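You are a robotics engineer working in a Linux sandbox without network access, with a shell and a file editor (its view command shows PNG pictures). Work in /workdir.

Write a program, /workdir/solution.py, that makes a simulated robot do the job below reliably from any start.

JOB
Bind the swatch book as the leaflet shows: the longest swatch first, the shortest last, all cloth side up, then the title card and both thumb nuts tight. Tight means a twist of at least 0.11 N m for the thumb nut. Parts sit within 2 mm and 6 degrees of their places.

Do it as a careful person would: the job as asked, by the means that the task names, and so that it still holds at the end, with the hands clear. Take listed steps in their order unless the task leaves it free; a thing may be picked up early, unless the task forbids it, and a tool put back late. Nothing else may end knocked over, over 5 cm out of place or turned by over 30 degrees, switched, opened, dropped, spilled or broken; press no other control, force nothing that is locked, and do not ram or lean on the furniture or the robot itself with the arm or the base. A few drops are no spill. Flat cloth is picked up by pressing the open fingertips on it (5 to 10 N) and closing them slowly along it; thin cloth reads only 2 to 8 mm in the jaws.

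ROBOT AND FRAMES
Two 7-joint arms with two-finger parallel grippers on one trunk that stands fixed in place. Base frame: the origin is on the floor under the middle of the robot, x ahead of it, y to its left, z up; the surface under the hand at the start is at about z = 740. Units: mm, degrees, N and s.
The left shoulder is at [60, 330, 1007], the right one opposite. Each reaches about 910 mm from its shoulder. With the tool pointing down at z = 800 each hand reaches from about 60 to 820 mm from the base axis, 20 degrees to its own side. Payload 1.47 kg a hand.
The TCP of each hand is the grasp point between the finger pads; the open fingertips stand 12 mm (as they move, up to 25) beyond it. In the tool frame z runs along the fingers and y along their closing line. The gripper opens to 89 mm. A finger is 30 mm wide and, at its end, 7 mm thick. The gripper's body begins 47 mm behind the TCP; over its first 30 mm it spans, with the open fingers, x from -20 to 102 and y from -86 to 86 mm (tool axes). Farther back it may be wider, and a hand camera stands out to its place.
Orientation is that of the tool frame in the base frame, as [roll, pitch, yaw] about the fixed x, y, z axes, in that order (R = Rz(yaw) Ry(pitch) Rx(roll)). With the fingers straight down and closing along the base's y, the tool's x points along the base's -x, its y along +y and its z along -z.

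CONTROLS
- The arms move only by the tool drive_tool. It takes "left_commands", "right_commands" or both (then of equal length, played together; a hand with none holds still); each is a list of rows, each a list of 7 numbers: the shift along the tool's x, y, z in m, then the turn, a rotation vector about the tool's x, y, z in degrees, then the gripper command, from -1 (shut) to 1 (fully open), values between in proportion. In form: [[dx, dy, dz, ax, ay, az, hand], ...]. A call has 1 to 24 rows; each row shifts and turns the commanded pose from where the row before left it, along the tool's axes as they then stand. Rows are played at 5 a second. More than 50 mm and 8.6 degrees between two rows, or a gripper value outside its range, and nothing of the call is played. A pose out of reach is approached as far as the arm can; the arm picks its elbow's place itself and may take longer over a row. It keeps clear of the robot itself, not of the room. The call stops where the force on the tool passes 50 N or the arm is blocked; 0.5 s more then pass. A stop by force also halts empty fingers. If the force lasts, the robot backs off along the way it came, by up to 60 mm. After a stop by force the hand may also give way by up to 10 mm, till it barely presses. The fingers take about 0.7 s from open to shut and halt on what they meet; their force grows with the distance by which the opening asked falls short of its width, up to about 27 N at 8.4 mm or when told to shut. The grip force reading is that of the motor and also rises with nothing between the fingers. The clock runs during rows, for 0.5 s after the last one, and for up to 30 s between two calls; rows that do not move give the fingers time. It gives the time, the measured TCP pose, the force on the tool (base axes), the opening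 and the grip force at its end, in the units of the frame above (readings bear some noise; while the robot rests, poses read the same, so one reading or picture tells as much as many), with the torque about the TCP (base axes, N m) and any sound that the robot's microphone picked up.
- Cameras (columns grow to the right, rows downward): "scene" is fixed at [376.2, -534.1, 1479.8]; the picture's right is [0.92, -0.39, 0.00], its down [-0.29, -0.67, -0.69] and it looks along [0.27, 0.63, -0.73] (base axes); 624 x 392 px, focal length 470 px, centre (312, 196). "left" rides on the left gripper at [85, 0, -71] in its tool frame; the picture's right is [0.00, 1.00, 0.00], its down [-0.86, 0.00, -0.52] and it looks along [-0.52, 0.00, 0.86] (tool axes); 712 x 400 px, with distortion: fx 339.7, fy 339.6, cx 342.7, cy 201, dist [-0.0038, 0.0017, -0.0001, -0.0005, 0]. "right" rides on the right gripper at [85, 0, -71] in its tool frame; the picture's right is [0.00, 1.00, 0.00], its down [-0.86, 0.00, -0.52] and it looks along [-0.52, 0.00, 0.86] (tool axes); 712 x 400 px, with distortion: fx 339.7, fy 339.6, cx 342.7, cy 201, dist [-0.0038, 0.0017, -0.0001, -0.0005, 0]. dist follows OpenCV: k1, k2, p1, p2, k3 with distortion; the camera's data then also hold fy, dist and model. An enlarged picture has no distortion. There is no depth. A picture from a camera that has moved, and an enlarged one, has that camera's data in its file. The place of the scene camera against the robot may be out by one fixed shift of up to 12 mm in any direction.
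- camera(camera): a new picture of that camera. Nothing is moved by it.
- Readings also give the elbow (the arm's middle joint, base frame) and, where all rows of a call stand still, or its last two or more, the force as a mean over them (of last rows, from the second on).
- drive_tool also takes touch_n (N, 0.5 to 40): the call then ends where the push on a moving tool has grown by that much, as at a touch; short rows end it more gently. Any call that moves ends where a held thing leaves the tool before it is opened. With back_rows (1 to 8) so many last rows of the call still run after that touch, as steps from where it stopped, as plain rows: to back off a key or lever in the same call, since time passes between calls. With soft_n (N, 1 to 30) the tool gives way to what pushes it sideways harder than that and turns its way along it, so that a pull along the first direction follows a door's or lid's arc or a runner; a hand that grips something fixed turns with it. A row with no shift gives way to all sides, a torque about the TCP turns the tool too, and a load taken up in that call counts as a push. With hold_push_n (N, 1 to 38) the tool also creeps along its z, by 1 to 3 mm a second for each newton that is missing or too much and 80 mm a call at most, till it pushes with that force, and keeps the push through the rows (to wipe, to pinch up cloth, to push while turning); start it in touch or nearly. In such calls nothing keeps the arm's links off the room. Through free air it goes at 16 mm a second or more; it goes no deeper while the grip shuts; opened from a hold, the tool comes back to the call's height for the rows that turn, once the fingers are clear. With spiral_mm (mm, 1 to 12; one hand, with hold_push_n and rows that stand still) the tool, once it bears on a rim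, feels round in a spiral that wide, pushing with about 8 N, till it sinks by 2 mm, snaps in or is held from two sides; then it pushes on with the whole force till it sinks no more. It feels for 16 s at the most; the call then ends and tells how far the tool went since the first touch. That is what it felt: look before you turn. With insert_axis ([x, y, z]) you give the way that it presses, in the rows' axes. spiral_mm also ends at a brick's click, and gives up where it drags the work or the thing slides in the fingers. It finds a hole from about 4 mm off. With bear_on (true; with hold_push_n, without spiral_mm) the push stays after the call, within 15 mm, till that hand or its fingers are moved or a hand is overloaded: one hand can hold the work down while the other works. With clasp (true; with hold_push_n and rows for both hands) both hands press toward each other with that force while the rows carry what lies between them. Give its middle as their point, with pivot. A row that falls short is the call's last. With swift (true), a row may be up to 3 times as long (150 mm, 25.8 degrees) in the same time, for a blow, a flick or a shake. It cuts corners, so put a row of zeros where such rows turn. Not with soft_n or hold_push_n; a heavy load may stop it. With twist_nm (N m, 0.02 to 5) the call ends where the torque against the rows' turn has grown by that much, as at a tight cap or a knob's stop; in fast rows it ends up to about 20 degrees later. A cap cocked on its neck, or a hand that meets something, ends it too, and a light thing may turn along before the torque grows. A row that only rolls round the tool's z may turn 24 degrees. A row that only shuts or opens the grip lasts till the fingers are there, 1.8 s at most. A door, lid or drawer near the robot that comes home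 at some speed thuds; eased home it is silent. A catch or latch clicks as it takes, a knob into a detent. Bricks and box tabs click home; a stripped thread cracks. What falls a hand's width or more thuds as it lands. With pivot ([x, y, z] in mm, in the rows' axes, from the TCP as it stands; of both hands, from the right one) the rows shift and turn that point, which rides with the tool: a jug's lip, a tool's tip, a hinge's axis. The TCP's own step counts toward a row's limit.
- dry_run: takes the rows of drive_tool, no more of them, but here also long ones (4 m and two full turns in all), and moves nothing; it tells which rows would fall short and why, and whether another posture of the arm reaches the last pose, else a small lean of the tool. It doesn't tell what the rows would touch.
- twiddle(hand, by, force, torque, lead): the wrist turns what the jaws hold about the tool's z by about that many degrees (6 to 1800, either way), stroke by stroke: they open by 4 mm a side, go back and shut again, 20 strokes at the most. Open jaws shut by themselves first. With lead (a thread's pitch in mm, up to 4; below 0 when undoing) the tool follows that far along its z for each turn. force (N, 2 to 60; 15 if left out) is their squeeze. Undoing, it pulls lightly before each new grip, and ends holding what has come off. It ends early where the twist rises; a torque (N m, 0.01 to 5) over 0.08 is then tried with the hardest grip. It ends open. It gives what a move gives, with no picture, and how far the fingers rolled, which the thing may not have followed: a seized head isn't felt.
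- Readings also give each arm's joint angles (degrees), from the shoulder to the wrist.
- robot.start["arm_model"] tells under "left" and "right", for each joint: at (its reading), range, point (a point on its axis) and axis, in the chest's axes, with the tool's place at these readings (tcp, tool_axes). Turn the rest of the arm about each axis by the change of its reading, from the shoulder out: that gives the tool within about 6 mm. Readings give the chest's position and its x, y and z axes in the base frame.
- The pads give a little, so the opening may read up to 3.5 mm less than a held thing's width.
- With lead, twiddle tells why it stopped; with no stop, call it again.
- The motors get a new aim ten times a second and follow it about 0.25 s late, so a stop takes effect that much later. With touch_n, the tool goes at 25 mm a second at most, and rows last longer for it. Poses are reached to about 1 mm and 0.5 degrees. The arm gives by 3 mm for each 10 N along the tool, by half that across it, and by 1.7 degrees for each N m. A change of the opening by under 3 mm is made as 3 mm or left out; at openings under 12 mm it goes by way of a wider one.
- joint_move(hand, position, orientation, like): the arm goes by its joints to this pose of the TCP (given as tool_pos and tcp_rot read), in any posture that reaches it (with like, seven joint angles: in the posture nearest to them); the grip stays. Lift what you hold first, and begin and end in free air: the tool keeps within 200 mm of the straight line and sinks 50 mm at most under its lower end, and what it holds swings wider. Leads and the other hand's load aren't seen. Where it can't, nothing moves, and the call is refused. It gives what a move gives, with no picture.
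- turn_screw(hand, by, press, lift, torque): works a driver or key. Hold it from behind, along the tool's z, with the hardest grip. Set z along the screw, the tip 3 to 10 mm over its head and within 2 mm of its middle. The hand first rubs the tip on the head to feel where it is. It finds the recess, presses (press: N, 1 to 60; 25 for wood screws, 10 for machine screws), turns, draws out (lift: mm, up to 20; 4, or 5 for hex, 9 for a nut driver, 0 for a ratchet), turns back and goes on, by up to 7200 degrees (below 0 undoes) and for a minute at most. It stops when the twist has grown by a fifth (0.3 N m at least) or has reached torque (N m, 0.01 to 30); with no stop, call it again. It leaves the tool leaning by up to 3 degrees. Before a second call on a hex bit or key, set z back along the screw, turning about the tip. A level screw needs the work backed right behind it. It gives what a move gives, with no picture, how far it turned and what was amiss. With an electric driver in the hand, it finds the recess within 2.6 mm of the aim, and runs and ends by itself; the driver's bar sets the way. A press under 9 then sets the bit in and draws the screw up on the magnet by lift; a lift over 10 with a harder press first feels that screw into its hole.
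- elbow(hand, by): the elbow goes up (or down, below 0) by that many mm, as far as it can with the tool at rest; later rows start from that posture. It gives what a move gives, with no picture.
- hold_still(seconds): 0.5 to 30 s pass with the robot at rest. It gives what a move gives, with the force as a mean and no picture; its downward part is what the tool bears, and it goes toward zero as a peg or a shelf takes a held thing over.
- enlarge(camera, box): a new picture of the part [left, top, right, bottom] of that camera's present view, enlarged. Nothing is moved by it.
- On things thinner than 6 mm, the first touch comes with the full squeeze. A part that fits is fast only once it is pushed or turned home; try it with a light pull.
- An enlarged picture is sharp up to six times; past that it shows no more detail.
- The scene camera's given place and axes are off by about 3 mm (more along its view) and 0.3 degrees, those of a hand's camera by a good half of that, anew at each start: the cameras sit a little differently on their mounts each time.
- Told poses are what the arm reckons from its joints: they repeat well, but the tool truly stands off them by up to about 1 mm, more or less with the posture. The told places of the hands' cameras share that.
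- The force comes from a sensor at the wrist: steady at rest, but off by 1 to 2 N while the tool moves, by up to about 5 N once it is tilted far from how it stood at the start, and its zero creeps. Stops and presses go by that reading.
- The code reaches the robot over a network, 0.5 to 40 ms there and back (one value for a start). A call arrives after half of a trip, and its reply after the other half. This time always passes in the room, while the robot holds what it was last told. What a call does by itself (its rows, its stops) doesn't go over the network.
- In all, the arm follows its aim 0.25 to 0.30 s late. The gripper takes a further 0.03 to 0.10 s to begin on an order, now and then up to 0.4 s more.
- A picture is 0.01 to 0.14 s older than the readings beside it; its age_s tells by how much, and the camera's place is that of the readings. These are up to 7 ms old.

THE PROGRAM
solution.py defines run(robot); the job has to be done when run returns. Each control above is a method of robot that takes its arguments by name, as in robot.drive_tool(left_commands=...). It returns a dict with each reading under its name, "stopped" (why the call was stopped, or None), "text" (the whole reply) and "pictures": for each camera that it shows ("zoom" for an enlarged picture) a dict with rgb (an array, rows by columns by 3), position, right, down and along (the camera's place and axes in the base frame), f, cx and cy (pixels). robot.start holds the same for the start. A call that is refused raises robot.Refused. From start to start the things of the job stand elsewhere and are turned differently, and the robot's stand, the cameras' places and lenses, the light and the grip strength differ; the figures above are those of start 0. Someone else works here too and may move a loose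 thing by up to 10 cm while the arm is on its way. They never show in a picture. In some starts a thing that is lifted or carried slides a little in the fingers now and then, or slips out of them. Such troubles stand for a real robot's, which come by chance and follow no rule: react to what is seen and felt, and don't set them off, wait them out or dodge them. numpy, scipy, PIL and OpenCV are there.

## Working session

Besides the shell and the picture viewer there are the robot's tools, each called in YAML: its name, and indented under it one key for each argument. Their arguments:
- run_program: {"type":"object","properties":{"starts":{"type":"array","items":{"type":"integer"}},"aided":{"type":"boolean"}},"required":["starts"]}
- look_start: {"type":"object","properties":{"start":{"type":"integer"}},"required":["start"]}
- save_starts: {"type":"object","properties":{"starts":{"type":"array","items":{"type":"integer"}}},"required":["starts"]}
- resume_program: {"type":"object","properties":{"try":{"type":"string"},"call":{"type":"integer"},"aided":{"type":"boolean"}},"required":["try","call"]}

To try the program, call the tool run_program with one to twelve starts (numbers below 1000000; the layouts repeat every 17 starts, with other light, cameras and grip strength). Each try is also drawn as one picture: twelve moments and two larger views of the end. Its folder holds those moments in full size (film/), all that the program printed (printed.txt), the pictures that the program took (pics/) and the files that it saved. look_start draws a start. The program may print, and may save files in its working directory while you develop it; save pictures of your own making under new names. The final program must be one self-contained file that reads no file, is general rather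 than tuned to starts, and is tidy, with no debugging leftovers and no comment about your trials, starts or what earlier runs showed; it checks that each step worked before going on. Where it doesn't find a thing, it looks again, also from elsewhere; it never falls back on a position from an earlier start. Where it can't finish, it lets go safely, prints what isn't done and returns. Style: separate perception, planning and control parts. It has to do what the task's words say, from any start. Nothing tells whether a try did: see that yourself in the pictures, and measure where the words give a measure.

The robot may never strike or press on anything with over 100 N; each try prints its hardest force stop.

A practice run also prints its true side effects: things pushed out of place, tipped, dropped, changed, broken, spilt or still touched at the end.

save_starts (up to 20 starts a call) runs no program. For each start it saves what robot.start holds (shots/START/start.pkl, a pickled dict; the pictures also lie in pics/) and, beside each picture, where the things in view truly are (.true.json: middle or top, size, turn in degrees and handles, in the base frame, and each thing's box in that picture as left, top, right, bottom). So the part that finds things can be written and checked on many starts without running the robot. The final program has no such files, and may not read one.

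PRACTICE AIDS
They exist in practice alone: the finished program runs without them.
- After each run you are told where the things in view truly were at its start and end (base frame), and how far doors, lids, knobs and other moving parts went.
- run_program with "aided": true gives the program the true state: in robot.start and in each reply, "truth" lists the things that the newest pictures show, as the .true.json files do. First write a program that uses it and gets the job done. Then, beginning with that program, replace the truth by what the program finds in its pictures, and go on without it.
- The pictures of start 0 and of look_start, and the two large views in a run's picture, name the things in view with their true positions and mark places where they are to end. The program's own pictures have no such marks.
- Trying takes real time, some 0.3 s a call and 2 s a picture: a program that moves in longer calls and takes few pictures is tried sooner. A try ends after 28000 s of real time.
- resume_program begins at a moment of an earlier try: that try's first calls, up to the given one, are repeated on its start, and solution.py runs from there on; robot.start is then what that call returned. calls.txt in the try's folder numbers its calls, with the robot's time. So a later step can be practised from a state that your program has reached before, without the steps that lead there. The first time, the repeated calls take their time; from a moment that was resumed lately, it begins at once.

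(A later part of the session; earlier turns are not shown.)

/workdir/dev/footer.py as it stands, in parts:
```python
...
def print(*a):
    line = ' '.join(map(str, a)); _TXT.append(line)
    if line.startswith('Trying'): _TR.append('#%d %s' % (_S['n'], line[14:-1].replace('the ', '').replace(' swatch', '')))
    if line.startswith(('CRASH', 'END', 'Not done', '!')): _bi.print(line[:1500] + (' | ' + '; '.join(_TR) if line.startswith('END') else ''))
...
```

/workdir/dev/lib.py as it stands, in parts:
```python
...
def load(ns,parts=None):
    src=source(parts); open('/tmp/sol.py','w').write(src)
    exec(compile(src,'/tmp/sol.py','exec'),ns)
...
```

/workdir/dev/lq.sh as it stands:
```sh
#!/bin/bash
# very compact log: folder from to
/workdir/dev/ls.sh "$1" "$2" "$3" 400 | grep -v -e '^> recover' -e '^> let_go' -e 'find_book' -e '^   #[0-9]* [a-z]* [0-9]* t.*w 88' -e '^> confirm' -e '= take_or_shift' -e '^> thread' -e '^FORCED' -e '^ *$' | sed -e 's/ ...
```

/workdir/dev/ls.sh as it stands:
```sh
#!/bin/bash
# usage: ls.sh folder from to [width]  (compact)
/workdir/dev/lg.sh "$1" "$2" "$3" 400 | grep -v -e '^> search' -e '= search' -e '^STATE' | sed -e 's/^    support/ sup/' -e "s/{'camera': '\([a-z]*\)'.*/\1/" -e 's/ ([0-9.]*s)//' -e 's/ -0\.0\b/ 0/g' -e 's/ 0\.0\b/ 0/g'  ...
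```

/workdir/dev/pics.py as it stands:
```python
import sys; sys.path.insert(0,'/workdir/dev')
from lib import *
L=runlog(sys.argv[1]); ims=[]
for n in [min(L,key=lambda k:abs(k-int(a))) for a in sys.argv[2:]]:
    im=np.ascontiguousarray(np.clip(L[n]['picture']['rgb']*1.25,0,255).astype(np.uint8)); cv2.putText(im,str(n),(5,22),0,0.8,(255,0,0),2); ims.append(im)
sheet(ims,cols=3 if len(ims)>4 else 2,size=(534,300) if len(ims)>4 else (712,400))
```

```bash
cd /workdir && dev/lq.sh 021_start6 58 175 170 | head -130
```

```text
#58 pic   = loc 3 -> <664.5 83.3 755.6|0.2 0.8 0.1> sup 1.00
> bind Card(182 <668.8 374.0 759.9|0.0 0 -1.1>)
> take Card(182
#60 pic   = loc 9 -> <668.7 374.0 759.6|0.7 -0.6 -1.3> sup 0.99
> pick Grip(left tool<635.5 374.8 773.7|180.0 -6.0 -1.3> d9.0 o72 c0.4 goal<649.3 83.4 790.4|0.0 0 -0.1>)
#61 L 3 [635.8 374.8 785.3] [-179.7 -5.8 -1.3] F [-0.1 -0.1 0.2] w 72.0  
#62 L feel6 [634.5 374.3 771.6] [179.9 -6.1 -1.3] F [-0.4 -0.3 0.2] w 72.0  
#63 L 2 [635.5 374.7 772.9] [179.9 -6.3 -1.3] F [0.6 0.2 1.9] w 58.0  
#64 L 10 [603.2 117.5 796.6] [179.9 -5.6 -0.2] F [-0.3 0.2 0.1] w 69.7  
#65 L 2 [603.2 117.5 796.6] [179.9 -5.6 -0.2] F [-0.2 -0.1 0.2] w 0  
Trying again: DROP 182.
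#66 L 2 [603.2 117.5 796.6] [179.9 -5.6 -0.2] F [-0.2 0.1 0.1] w 72.0  
#67 L 2 [603.5 116.5 836.2] [179.9 -5.6 -0.2] F [0.0 0 0] w 72.0  
#69 pic   = loc 5 -> <664.5 84.0 790.2|-0.0 -0.1 -0.1> sup 1.00
> bind Card(182 <636.4 117.3 782.4|-0.1 0.4 -0.2>)
#71 pic > take Card(182
#73 pic   = loc 9 -> <638.2 168.8 758.9|14.9 0 -1.3> sup 0.99
  = choose_drag Card(182 <638.2 168.8 758.9|14.9 0 -1.3>) L -> [left <561.3 170.9 783.3|180.0 0 0> .]
> drag Card(182 <638.2 168.8 758.9|14.9 0 -1.3>) L <561.3 170.9 783.3|180.0 0 0> .
#75 L 2 [560.9 170.5 828.1] [-179.8 -0.1 0] F [0.2 0.6 0.2] w 0  
#76 L 2 [560.8 170.9 789.1] [179.9 0.2 0] F [-0.1 -0.1 0.3] w 0  
#77 L feel3 [561.5 170.9 785.2] [179.9 0.2 0] F [0.0 0.3 0.5] w 0 STOP row 4 
#78 L {'hold_push_n': 6.0} [548.6 170.2 784.4] [179.7 -0.3 0] F [2.6 -0.8 4.8] w 0  
#79 L 2 [545.4 171.0 820.5] [-180.0 0 0] F [0.1 -0.3 0.3] w 0  
#80 L 2 [549.2 170.7 824.4] [179.7 -0.3 0] F [-0.2 -0.4 0.2] w 0  
> take Card(182
#82 pic   = loc 9 -> <625.9 169.2 759.1|15.4 -0.7 -0.4> sup 0.98
  = choose_drag Card(182 <625.9 169.2 759.1|15.4 -0.7 -0.4>) L -> [left <548.9 170.1 782.7|180.0 0 0> .]
> drag Card(182 <625.9 169.2 759.1|15.4 -0.7 -0.4>) L <548.9 170.1 782.7|180.0 0 0> .
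#84 L 2 [548.5 170.4 827.8] [180.0 0 -0.1] F [0.4 -0.3 0.2] w 0  
#85 L 2 [548.7 169.6 788.7] [180.0 0 -0.2] F [0.4 -0.1 0.1] w 0  
#86 L feel3 [549.0 170.0 785.1] [-180.0 -0.1 0.1] F [-0.2 0.3 0.5] w 0 STOP row 4 
#87 L {'hold_push_n': 6.0} [544.6 171.5 784.7] [179.8 -0.5 0.1] F [1.7 -2.2 5.9] w 0  
#88 L 2 [542.5 174.2 821.4] [180.0 -0.1 0.1] F [-0.2 -0.3 0] w 0  
#89 L 2 [544.2 171.2 824.1] [179.6 -0.5 0.2] F [-0.2 -0.3 -0.1] w 0  
> take Card(182
#91 pic   = loc 9 -> <620.3 171.0 759.6|16.4 -0.2 -0.5> sup 0.99
#93 pic   = loc 9 -> <620.5 171.1 759.6|16.4 -0.3 -0.5> sup 0.98
  = choose_drag Card(182 <620.5 171.1 759.6|16.4 -0.3 -0.5>) L -> [left <543.5 172.2 783.6|180.0 0 0> .]
> drag Card(182 <620.5 171.1 759.6|16.4 -0.3 -0.5>) L <543.5 172.2 783.6|180.0 0 0> .
#95 L 2 [543.2 172.2 828.9] [-179.8 -0.3 0] F [0.2 0 -0.2] w 0  
#96 L 2 [543.8 172.0 788.5] [179.8 0.1 0] F [-0.2 -0.2 0.6] w 0  
#97 L feel3 [544.2 171.6 785.2] [179.8 0.1 0] F [-0.5 -0.1 0.9] w 0 STOP row 4 
#98 L {'hold_push_n': 6.0} [539.4 173.6 785.1] [179.6 -0.4 0] F [2.7 -2.5 4.6] w 0  
#99 L 2 [536.2 176.1 821.2] [179.8 0.1 0] F [0.2 0 0.1] w 0  
#100 L 2 [540.5 173.4 824.6] [179.8 -0.6 0] F [-0.1 0.1 -0.1] w 0  
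> take Card(182
#102 pic   = loc 9 -> <612.9 175.7 756.3|1.4 3.4 0.3> sup 1.00
#104 pic   = loc 9 -> <613.0 175.7 756.3|0.8 3.4 0.3> sup 1.00
> pick Grip(left tool<500.7 174.9 780.8|-179.2 -2.6 0.2> d5.0 o72 c9.3 goal<668.8 374.0 759.9|0.0 0 -1.1>)
#106 L 3 [500.6 175.3 787.8] [-179.2 -2.8 0.4] F [0.1 0.1 0.3] w 71.5  
#107 L feel6 [500.0 174.2 780.2] [-179.6 -2.4 -0.1] F [-0.2 0.2 0.3] w 71.5  
#108 L 2 [503.3 176.8 786.0] [-179.4 -2.8 0.3] F [-1.2 4.2 10.7] w 0  
Trying again: the jaws missed the 182 mm swatch.
#109 L 2 [503.0 177.0 785.9] [-179.4 -2.9 0.3] F [-0.3 0.3 -0.1] w 71.5  
#110 L 2 [501.2 175.2 820.3] [-179.6 -2.5 0.1] F [-0.3 0.3 -0.3] w 71.5  
#111 L 2 [503.0 175.8 825.6] [-179.2 -2.9 0.1] F [0.2 0 0.1] w 71.5  
#113 pic   = loc 5 -> <664.4 84.2 790.2|0.0 -0.1 -0.1> sup 1.00
> bind Card(182 <615.7 177.6 755.7|0.6 3.2 0.4>)
#115 pic #117 pic #119 pic #121 pic #123 pic #125 pic #127 pic #129 pic #131 pic #133 pic #135 pic #137 pic #139 pic #141 pic #143 pic #145 pic #147 pic #149 pic #151 pic
#164 pic   = loc 9 -> None sup 0.63
Trying again: the 182 mm swatch is no longer where it was.
#166 pic   = loc 5 -> <664.4 83.0 790.2|-0.0 -0.1 -0.2> sup 0.97
> bind Card(182 <664.5 84.2 781.2|-4.2 35.8 178.2>)
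#168 pic #170 pic #172 pic #174 pic 
```

```bash
cd /workdir && grep -n "#15[789] \|#160 \|#162 " runs/021_start5/log.txt | cut -c1-330; grep -n "#28[0-3] " runs/021_start6/log.txt | cut -c1-400; dev/lq.sh 021_start2 36 57 170
```

```text
398:   #157 enlarge {'camera': 'left', 'box': [222, 110, 457, 243]}
406:   #158 drive_tool left 13 t221.9 [608.6, -54.8, 827.9] [180.0, -6.1, 1.6] F [0.1, 0.6, 0.2] w 88.8 q6 [87.3, 69.1]  ['left hand out of reach, approached as far as the arm can: row 11 (row 11: joint 1 at its end (1 is at the shoulder); short by 9.0 mm and 0.0 degrees)']
407:   #159 drive_tool left 2 t222.7 [608.7, -55.9, 827.8] [180.0, -6.1, 1.6] F [0.0, 0.6, -0.1] w 88.8 q6 [89.9, 69.3]  ['left hand out of reach, approached as far as the arm can: row 1 (row 1: joint 1 at its end (1 is at the shoulder); short by 43.0 mm and 0.0 degrees)']
410:   #160 drive_tool left 12 t225.7 [572.4, 283.2, 955.1] [-180.0, -20.0, 0.0] F [0.1, 0.2, -0.4] w 88.8 q6 [90.2, 54.8]  
419:   #162 drive_tool left 13 t230.6 [603.9, -98.8, 829.7] [179.9, -6.0, 1.3] F [0.2, 0.3, 0.2] w 88.8 q6 [62.1, 27.0]  
738:   #280 drive_tool left 12 t411.3 [512.3, -106.6, 953.8] [180.0, -20.0, 0.2] F [-0.3, 0.6, -0.1] w 88.3 q6 [78.3, 83.1]  
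739:   #281 camera {'camera': 'left'}
743:   #282 drive_tool left 8 t413.8 [629.8, -119.3, 948.3] [179.9, -29.8, -17.4] F [0.3, 0.2, -0.8] w 88.3 q6 [77.6, 59.7]  ['left hand out of reach, approached as far as the arm can: row 6 (row 6: joint 1 at its end (1 is at the shoulder); short by 22.0 mm and 0.0 degrees)']
744:   #283 drive_tool left 3 t414.6 [630.9, -117.8, 948.0] [-180.0, -29.9, -17.3] F [-0.3, 0.0, -0.5] w 88.3 q6 [77.5, 59.7]  ['left hand out of reach, approached as far as the arm can: row 1 (row 1: joint 1 at its end (1 is at the shoulder); short by 27.0 mm and 0.0 degrees)']
#37 pic   = loc 5 -> None sup 0.60
  = loc 5 -> None sup 0.48
  = loc 2 -> <665.5 134.9 790.0|-0.0 0 0.2> sup 0.65
> bind Card(198 <636.5 134.7 802.6|-0.0 0 0>)
#39 pic > take Card(198
#41 pic   = loc 9 -> <638.0 105.4 755.6|0.5 -0.3 2.1> sup 1.00
> pick Grip(left tool<605.1 104.2 775.3|180.0 -6.0 2.1> d4.5 o72 c4.9 goal<648.8 134.7 790.5|0.0 0 0.2>)
#42 L 3 [605.4 104.6 782.3] [179.9 -6.2 2.5] F [0.1 -0.1 0.6] w 72.0  
#43 L feel6 [604.8 103.0 772.0] [-179.9 -6.2 2.0] F [-1.4 0.1 4.7] w 72.4  
#44 L 2 [607.2 104.9 775.7] [-179.4 -6.1 2.0] F [-1.3 2.8 9.7] w 58.4  
#45 L 5 [600.5 134.2 815.7] [179.6 -6.0 0.1] F [0.0 0.1 0.1] w 58.4  
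#46 L 2 [601.8 134.3 822.8] [179.6 -5.9 0.1] F [0.0 0 0.1] w 58.4  
#47 pic   = loc 8 -> <634.7 134.9 805.1|0.5 -1.9 0.6> sup 0.86
  = loc 5 -> <664.3 134.2 790.5|-0.0 0 0.2> sup 1.00
#48 L 2 [632.3 134.3 821.2] [179.4 -4.0 -0.4] F [-0.3 0.3 0] w 58.4  
#49 L 2 [631.8 133.6 816.0] [179.0 -3.7 0.1] F [0.1 0.1 0.4] w 58.4  
#50 L feel12 [634.5 141.5 810.8] [179.6 -4.1 0.6] F [-0.2 5.9 2.9] w 3.2 STOP row 4 (left hand): the held thing left the tool
Trying again: the 198 mm swatch slipped out of the jaws.
#51 L 2 [634.7 141.4 810.5] [179.7 -3.9 0.7] F [-0.4 0.2 0.5] w 71.6  
#52 L 2 [633.0 136.7 849.7] [179.1 -4.1 0] F [-0.3 0.1 0.1] w 71.6  
#53 L 2 [635.2 140.9 850.9] [179.5 -3.7 0.5] F [-0.2 -0.1 0.3] w 71.6  
#55 pic   = loc 5 -> <666.0 121.3 790.3|0.0 -0.1 -0.1> sup 1.00
#57 pic   = loc 9 -> <664.9 120.3 790.3|-0.0 0 0> sup 1.00
> bind Card(198 <668.6 129.4 791.9|0.5 -0.1 0.9>)
```

```bash
cd /workdir && python dev/pics.py 021_start6 73 102 115 131 164 168 && dev/lq.sh 021_start6 150 215 170 | head -70
```

```text
#151 pic #153 pic #156 pic #160 pic #162 pic > take Card(182
#164 pic   = loc 9 -> None sup 0.63
Trying again: the 182 mm swatch is no longer where it was.
#166 pic   = loc 5 -> <664.4 83.0 790.2|-0.0 -0.1 -0.2> sup 0.97
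> bind Card(182 <664.5 84.2 781.2|-4.2 35.8 178.2>)
#168 pic #170 pic #172 pic #174 pic #176 pic #178 pic #180 pic #182 pic   = loc 3 -> <664.5 83.1 754.9|-0.1 0.9 -0.1> sup 1.00
Trying again: the 182 mm swatch doesn't lie on the stack.
#184 pic   = loc 5 -> <664.2 82.9 790.4|-0.0 -0.1 -0.2> sup 0.94
> bind Card(182 <663.0 83.5 785.6|11.3 -3.7 0.2>)
#186 pic #188 pic #190 pic #192 pic #194 pic > take Card(182
#197 pic   = loc 9 -> None sup 0.42
Trying again: the 182 mm swatch is no longer where it was.
#199 pic   = loc 5 -> <664.3 84.2 790.2|-0.0 -0.1 -0.1> sup 1.00
> bind Card(182 <664.7 72.9 792.4|-34.1 -5.7 3.2>)
#201 pic #203 pic #205 pic #207 pic #209 pic #211 pic #213 pic #215 pic 
```

View /workdir/pics/m.png

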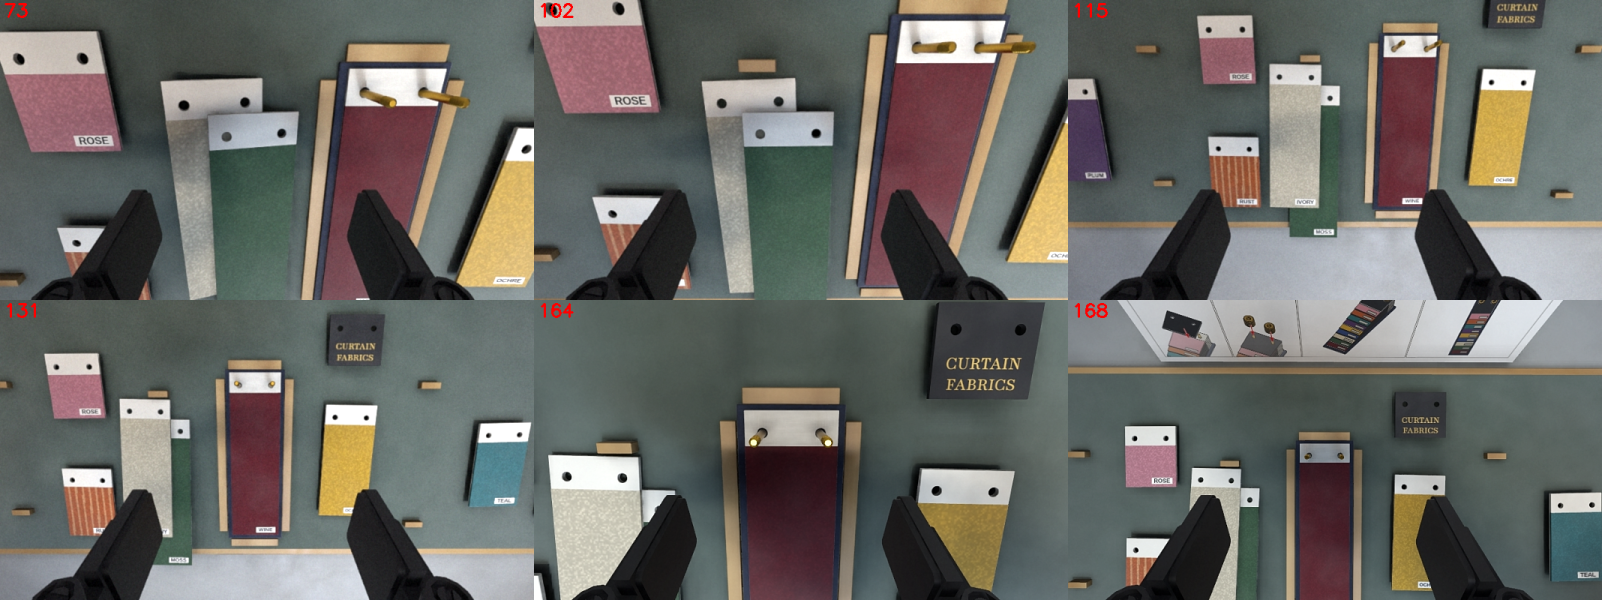

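```bash
cd /workdir && cat > /tmp/q.py <<'E'
import sys; sys.path.insert(0,'/workdir/dev')
from lib import *
S=pickle.load(open(glob.glob('/workdir/shots/*/start.pkl')[0],'rb'))
for h in ('left','right'): print(h,np.array(S['arm_model'][h]['range']).tolist())
for f in sorted(glob.glob('/workdir/runs/0[12][019]_*/log.pkl')):
    L=pickle.load(open(f,'rb')); out=[]
    for h in ('left','right'):
        Q=np.array([e[3][h+'_joint angles'] for e in L if e[1]==h]); P=np.array([e[3][h+'_tool_pos'] for e in L if e[1]==h])
        if len(Q): out.append('%s q1 %.0f..%.0f q2 %.0f..%.0f q3 %.0f..%.0f y %.0f..%.0f'%(h[0],Q[:,0].min(),Q[:,0].max(),Q[:,1].min(),Q[:,1].max(),Q[:,2].min(),Q[:,2].max(),P[:,1].min(),P[:,1].max()))
    print(f.split('/')[3],' | '.join(out))
L=pickle.load(open('/workdir/runs/021_start5/log.pkl','rb'))
for e in L:
    if e[0] in (20,22,24,27,42,110,145,157,161,163): h=e[1]; print(e[0],h,e[3][h+'_tool_pos'],e[3][h+'_joint angles'],e[3][h+'_elbow'])
E
python /tmp/q.py
```

```text
left [[-175.0, 175.0], [-116.0, 118.0], [-175.0, 175.0], [-3.0, 181.0], [-175.0, 175.0], [-95.0, 178.0], [-175.0, 175.0]]
right [[-175.0, 175.0], [-116.0, 118.0], [-175.0, 175.0], [-3.0, 181.0], [-175.0, 175.0], [-95.0, 178.0], [-175.0, 175.0]]
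010_start0 l q1 10..42 q2 -23..32 q3 -22..23 y -200..430 | r q1 32..55 q2 15..39 q3 -4..-2 y -51..190
011_start0 l q1 -6..57 q2 5..53 q3 -20..2 y -225..427
019_start0 l q1 -17..56 q2 5..55 q3 -19..13 y -226..515 | r q1 42..171 q2 -59..68 q3 -134..-33 y -247..136
019_start7 l q1 -21..53 q2 5..66 q3 -16..4 y -198..563 | r q1 32..32 q2 59..59 q3 -25..-25 y -87..-87
020_start1 l q1 6..66 q2 2..60 q3 -45..12 y -157..514 | r q1 20..78 q2 22..68 q3 -48..-20 y -244..135
020_start10 l q1 -6..66 q2 1..66 q3 -40..11 y -199..566 | r q1 26..26 q2 51..51 q3 -18..-18 y -158..-158
020_start13 l q1 -7..55 q2 0..64 q3 -21..11 y -198..474
020_start3 l q1 -4..55 q2 -3..65 q3 -27..14 y -196..565 | r q1 2..39 q2 46..48 q3 -31..33 y -138..-58
021_start13 l q1 -4..55 q2 1..46 q3 -19..3 y -198..475 | r q1 51..71 q2 28..46 q3 -22..-10 y 107..188
021_start2 l q1 -15..71 q2 -43..50 q3 -55..26 y -318..640 | r q1 40..90 q2 -10..34 q3 -96..-51 y -402..-330
021_start5 l q1 10..146 q2 -80..56 q3 -138..-26 y -99..575 | r q1 36..50 q2 42..49 q3 0..8 y 102..259
021_start6 l q1 -2..175 q2 -62..53 q3 -117..16 y -335..605 | r q1 -43..37 q2 2..51 q3 21..36 y -437..209
27 left [636.1, 81.6, 829.1] [57.6, 43.7, -42.9, 91.7, 32.8, 52.1, 6.3] [214.0, 155.1, 1192.0]
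42 left [635.3, 575.0, 828.4] [9.8, 43.8, -43.4, 91.5, 39.1, 54.6, -47.6] [293.1, 325.8, 1191.9]
110 left [625.7, 393.8, 828.7] [132.2, -33.9, -133.9, 108.2, -33.1, 45.4, 15.5] [218.1, 447.9, 1229.8]
145 left [626.3, 393.0, 828.6] [130.7, -35.2, -131.6, 107.9, -35.6, 46.5, 17.4] [218.0, 453.9, 1226.1]
157 left [631.0, 282.7, 823.1] [142.8, -36.1, -132.4, 107.4, -37.3, 46.2, 29.0] [243.9, 420.9, 1223.0]
161 left [572.4, 283.2, 955.1] [110.2, -79.8, -69.1, 122.5, -86.4, 90.2, 54.8] [204.1, 581.1, 1077.0]
163 left [603.9, -98.8, 829.7] [61.0, 55.5, -36.7, 66.7, 29.3, 62.1, 27.0] [216.1, 113.1, 1138.0]
```

```bash
cd /workdir && dev/lq.sh 021_start5 185 215 150 | head -32; echo ------; grep -n "Trying\|FORCED" runs/021_start13/log.txt | head; dev/lq.sh 021_start13 26 75 150 | head -60; python dev/pics.py 021_start5 174 176 185 194
```

```text
#185 pic   = loc 9 -> <634.4 107.1 751.4|1.3 -3.2 -0.3> sup 0.93
  = choose_drag Card(150 <634.4 107.1 751.4|1.3 -3.2 -0.3>) L -> [left <573.5 107.5 772.4|180.0 0 0> .]
> drag Card(150 <634.4 107.1 751.4|1.3 -3.2 -0.3>) L <573.5 107.5 772.4|180.0 0 0> .
#187 L 2 [573.3 108.4 817.6] [-179.9 0.4 -0.2] F [0.2 0 0.2] w 0  
#188 L 2 [574.0 107.7 778.1] [179.9 -0.2 -0.2] F [0.2 0.1 0.3] w 0  
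#189 L feel3 [573.9 107.7 776.5] [179.9 -0.2 -0.2] F [0.4 0.3 0.7] w 0 STOP row 3 
#190 L {'hold_push_n': 6.0} [571.9 102.3 776.1] [180.0 -0.4 -0.1] F [0.8 2.9 4.9] w 0  
#191 L 2 [570.0 99.9 814.0] [179.9 -0.3 -0.2] F [0.3 0.2 -0.1] w 0  
> take Card(150
#194 pic   = loc 9 -> <634.5 105.4 751.4|2.1 -4.0 -0.5> sup 0.94
  = choose_drag Card(150 <634.5 105.4 751.4|2.1 -4.0 -0.5>) R -> None
Trying again: there is no room to take the 150 mm swatch.
#196 pic   = loc 5 -> <665.2 284.3 790.7|-0.0 0 0> sup 0.90
> bind Card(150 <634.5 105.4 751.4|2.1 -4.0 -0.5>)
> take Card(150
#198 pic   = loc 9 -> <634.4 105.6 751.6|3.8 -5.2 -0.6> sup 0.95
  = choose_drag Card(150 <634.4 105.6 751.6|3.8 -5.2 -0.6>) R -> None
Trying again: there is no room to take the 150 mm swatch.
#200 pic   = loc 5 -> <665.2 284.0 790.6|-0.0 0 0> sup 0.90
> bind Card(150 <634.4 105.6 751.6|3.8 -5.2 -0.6>)
> take Card(150
#202 pic   = loc 9 -> <634.3 105.7 751.7|3.8 -5.1 -0.6> sup 0.95
  = choose_drag Card(150 <634.3 105.7 751.7|3.8 -5.1 -0.6>) R -> None
Trying again: there is no room to take the 150 mm swatch.
#204 pic   = loc 5 -> <665.4 283.9 790.6|-0.0 0 0> sup 0.90
> bind Card(150 <634.3 105.7 751.7|3.8 -5.1 -0.6>)
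> take Card(150
#206 pic   = loc 9 -> <634.4 104.9 751.3|3.8 -5.3 -0.6> sup 0.95
  = choose_drag Card(150 <634.4 104.9 751.3|3.8 -5.3 -0.6>) R -> None
Trying again: there is no room to take the 150 mm swatch.
#208 pic   = loc 5 -> <665.1 284.0 790.6|-0.0 0 0> sup 0.90
> bind Card(150 <634.4 104.9 751.3|3.8 -5.3 -0.6>)
------
95:FORCED the 198 mm swatch row 3
96:Trying again: DROP 198.
131:FORCED the 198 mm swatch row 6
132:Trying again: DROP 198.
160:Trying again: there is no room to take the 198 mm swatch.
200:Trying again: there is no room to take the 198 mm swatch.
220:Trying again: there is no room to take the 198 mm swatch.
247:Trying again: the 198 mm swatch is no longer where it was.
275:Trying again: the jaws missed the title card.
302:Trying again: the jaws missed the 198 mm swatch.
#27 pic SCENE table 739.2 err -0.7 <663.9 183.8 789.7|0.0 0 0> <782.4 169.9 739.2|0.0 -63.0 2.0>
SCENE Card(198 <669.0 -16.0 759.2|0.0 0 1.1>)
SCENE Card(182 <669.6 473.7 759.2|0.0 0 -1.1>)
SCENE Card(166 <659.7 294.0 759.2|0.0 0 0.5>)
SCENE Card(150 <639.5 -196.2 759.2|0.0 0 1.4>)
SCENE Card(134 <629.1 73.8 759.2|0.0 0 -1.0>)
SCENE Card(118 <619.8 563.6 759.2|0.0 0 0.2>)
SCENE Card(102 <609.5 -106.3 759.2|0.0 0 1.5>)
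SCENE Card(86 <554.7 384.1 759.2|0.0 0 -0.9>)
SCENE Card(70 <684.7 384.1 759.2|0.0 0 0.6>)
SCENE Card(52 <724.1 73.4 759.2|0.0 0 0.6>)
SCENE Nut(<584.6 -323.7 745.7|0.0 0 0>)
SCENE Nut(<851.0 -104.9 745.7|0.0 0 0>)
> bind Card(198 <669.0 -16.0 759.2|0.0 0 1.1>)
> take Card(198
#29 pic   = loc 9 -> <668.7 -16.4 758.7|0.4 -0.4 1.5> sup 1.00
> pick Grip(left tool<635.6 -17.3 773.0|180.0 -6.0 1.5> d9.0 o72 c0.4 goal<648.9 183.8 789.7|0.0 0 0>)
#30 L 3 [635.3 -16.9 783.3] [179.9 -6.0 1.3] F [0.3 0 -0.3] w 72.0  
#31 L feel6 [635.9 -18.1 772.5] [-179.7 -5.8 1.8] F [0.2 -0.1 -0.1] w 72.0  
#32 L 2 [636.0 -18.1 772.7] [-179.7 -5.8 1.8] F [0.1 -0.1 -0.2] w 57.9  
#33 L 4 [604.6 49.5 796.1] [180.0 -6.1 0.9] F [0.3 0 -0.3] w 69.9  
#34 L 2 [604.5 49.8 796.6] [-180.0 -6.0 1.1] F [0.2 0 -0.2] w 0  
Trying again: DROP 198.
#35 L 2 [604.5 49.8 796.6] [-180.0 -6.0 1.1] F [0.2 0 -0.3] w 72.0  
#36 L 2 [604.7 49.2 837.1] [-180.0 -6.1 1.1] F [0.3 -0.1 -0.4] w 72.0  
#38 pic   = loc 5 -> <665.5 183.8 789.5|0.0 -0.1 0> sup 0.94
> bind Card(198 <637.8 50.4 782.3|0.0 0 1.1>)
#40 pic > take Card(198
#42 pic   = loc 9 -> <637.1 -14.8 751.3|-0.0 2.6 1.5> sup 1.00
> pick Grip(left tool<604.9 -15.6 770.4|180.0 -3.4 1.5> d6.9 o72 c2.5 goal<648.9 183.8 789.7|0.0 0 0>)
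#43 L 3 [604.5 -15.1 779.2] [-179.9 -3.4 1.6] F [0.4 -0.1 -0.1] w 72.0  
#44 L feel6 [605.4 -16.5 766.6] [-179.9 -3.5 1.1] F [-0.1 0.1 1.7] w 72.0  
#45 L 2 [606.1 -16.3 770.3] [-180.0 -3.6 1.1] F [0.4 0.4 6.2] w 57.9  
#46 L 7 [601.5 183.3 785.2] [-179.9 -5.8 0.1] F [0.2 0.1 -0.3] w 69.9  
#47 L 2 [601.0 184.3 784.9] [-179.9 -5.8 0.1] F [0.3 0.1 -0.2] w 0  
Trying again: DROP 198.
#48 L 2 [601.0 184.4 784.9] [-179.9 -5.8 0.1] F [0.3 0.1 -0.2] w 72.0  
#49 L 2 [600.9 184.8 825.7] [-179.9 -5.9 0.1] F [0.2 0.2 -0.3] w 72.0  
#51 pic   = loc 5 -> <665.3 183.8 789.6|0.0 0 -0.1> sup 0.93
> bind Card(198 <634.3 184.3 768.2|0.1 0.2 0.1>)
#53 pic > take Card(198
#55 pic   = loc 9 -> <633.7 109.4 756.9|-12.5 0 1.5> sup 1.00
  = choose_drag Card(198 <633.7 109.4 756.9|-12.5 0 1.5>) L -> None
Trying again: there is no room to take the 198 mm swatch.
#57 pic   = loc 5 -> <665.5 183.9 789.6|-0.0 0 0> sup 1.00
> bind Card(198 <633.7 109.4 756.9|-12.5 0 1.5>)
> take Card(198
#59 pic   = loc 9 -> <633.7 109.6 757.0|-13.0 0.1 1.5> sup 1.00
  = choose_drag Card(198 <633.7 109.6 757.0|-13.0 0.1 1.5>) L -> [left <548.8 107.1 781.6|180.0 0 0> .]
> drag Card(198 <633.7 109.6 757.0|-13.0 0.1 1.5>) L <548.8 107.1 781.6|180.0 0 0> .
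#61 L 2 [548.7 107.4 827.2] [-179.8 0.2 -0.1] F [0.5 0.1 0] w 0  
#62 L 2 [549.0 107.4 787.4] [179.8 -0.1 -0.1] F [0.5 -0.1 -0.1] w 0  
#63 L feel3 [549.5 107.0 782.5] [179.7 -0.1 -0.1] F [0.3 0.1 1.2] w 0 STOP row 4 
#64 L {'hold_push_n': 6.0} [524.5 107.5 781.8] [179.7 -0.5 0.1] F [3.1 1.1 4.3] w 0  
#65 L 2 [521.4 106.4 818.5] [180.0 -0.2 0.2] F [0.4 0 -0.1] w 0  
#66 L 2 [524.2 107.9 821.5] [179.6 -0.4 0.1] F [0.5 0 0] w 0  
> take Card(198
#69 pic   = loc 9 -> <611.4 107.7 757.9|-8.9 -0.9 1.2> sup 0.68
  = choose_drag Card(198 <611.4 107.7 757.9|-8.9 -0.9 1.2>) R -> None
Trying again: there is no room to take the 198 mm swatch.
```

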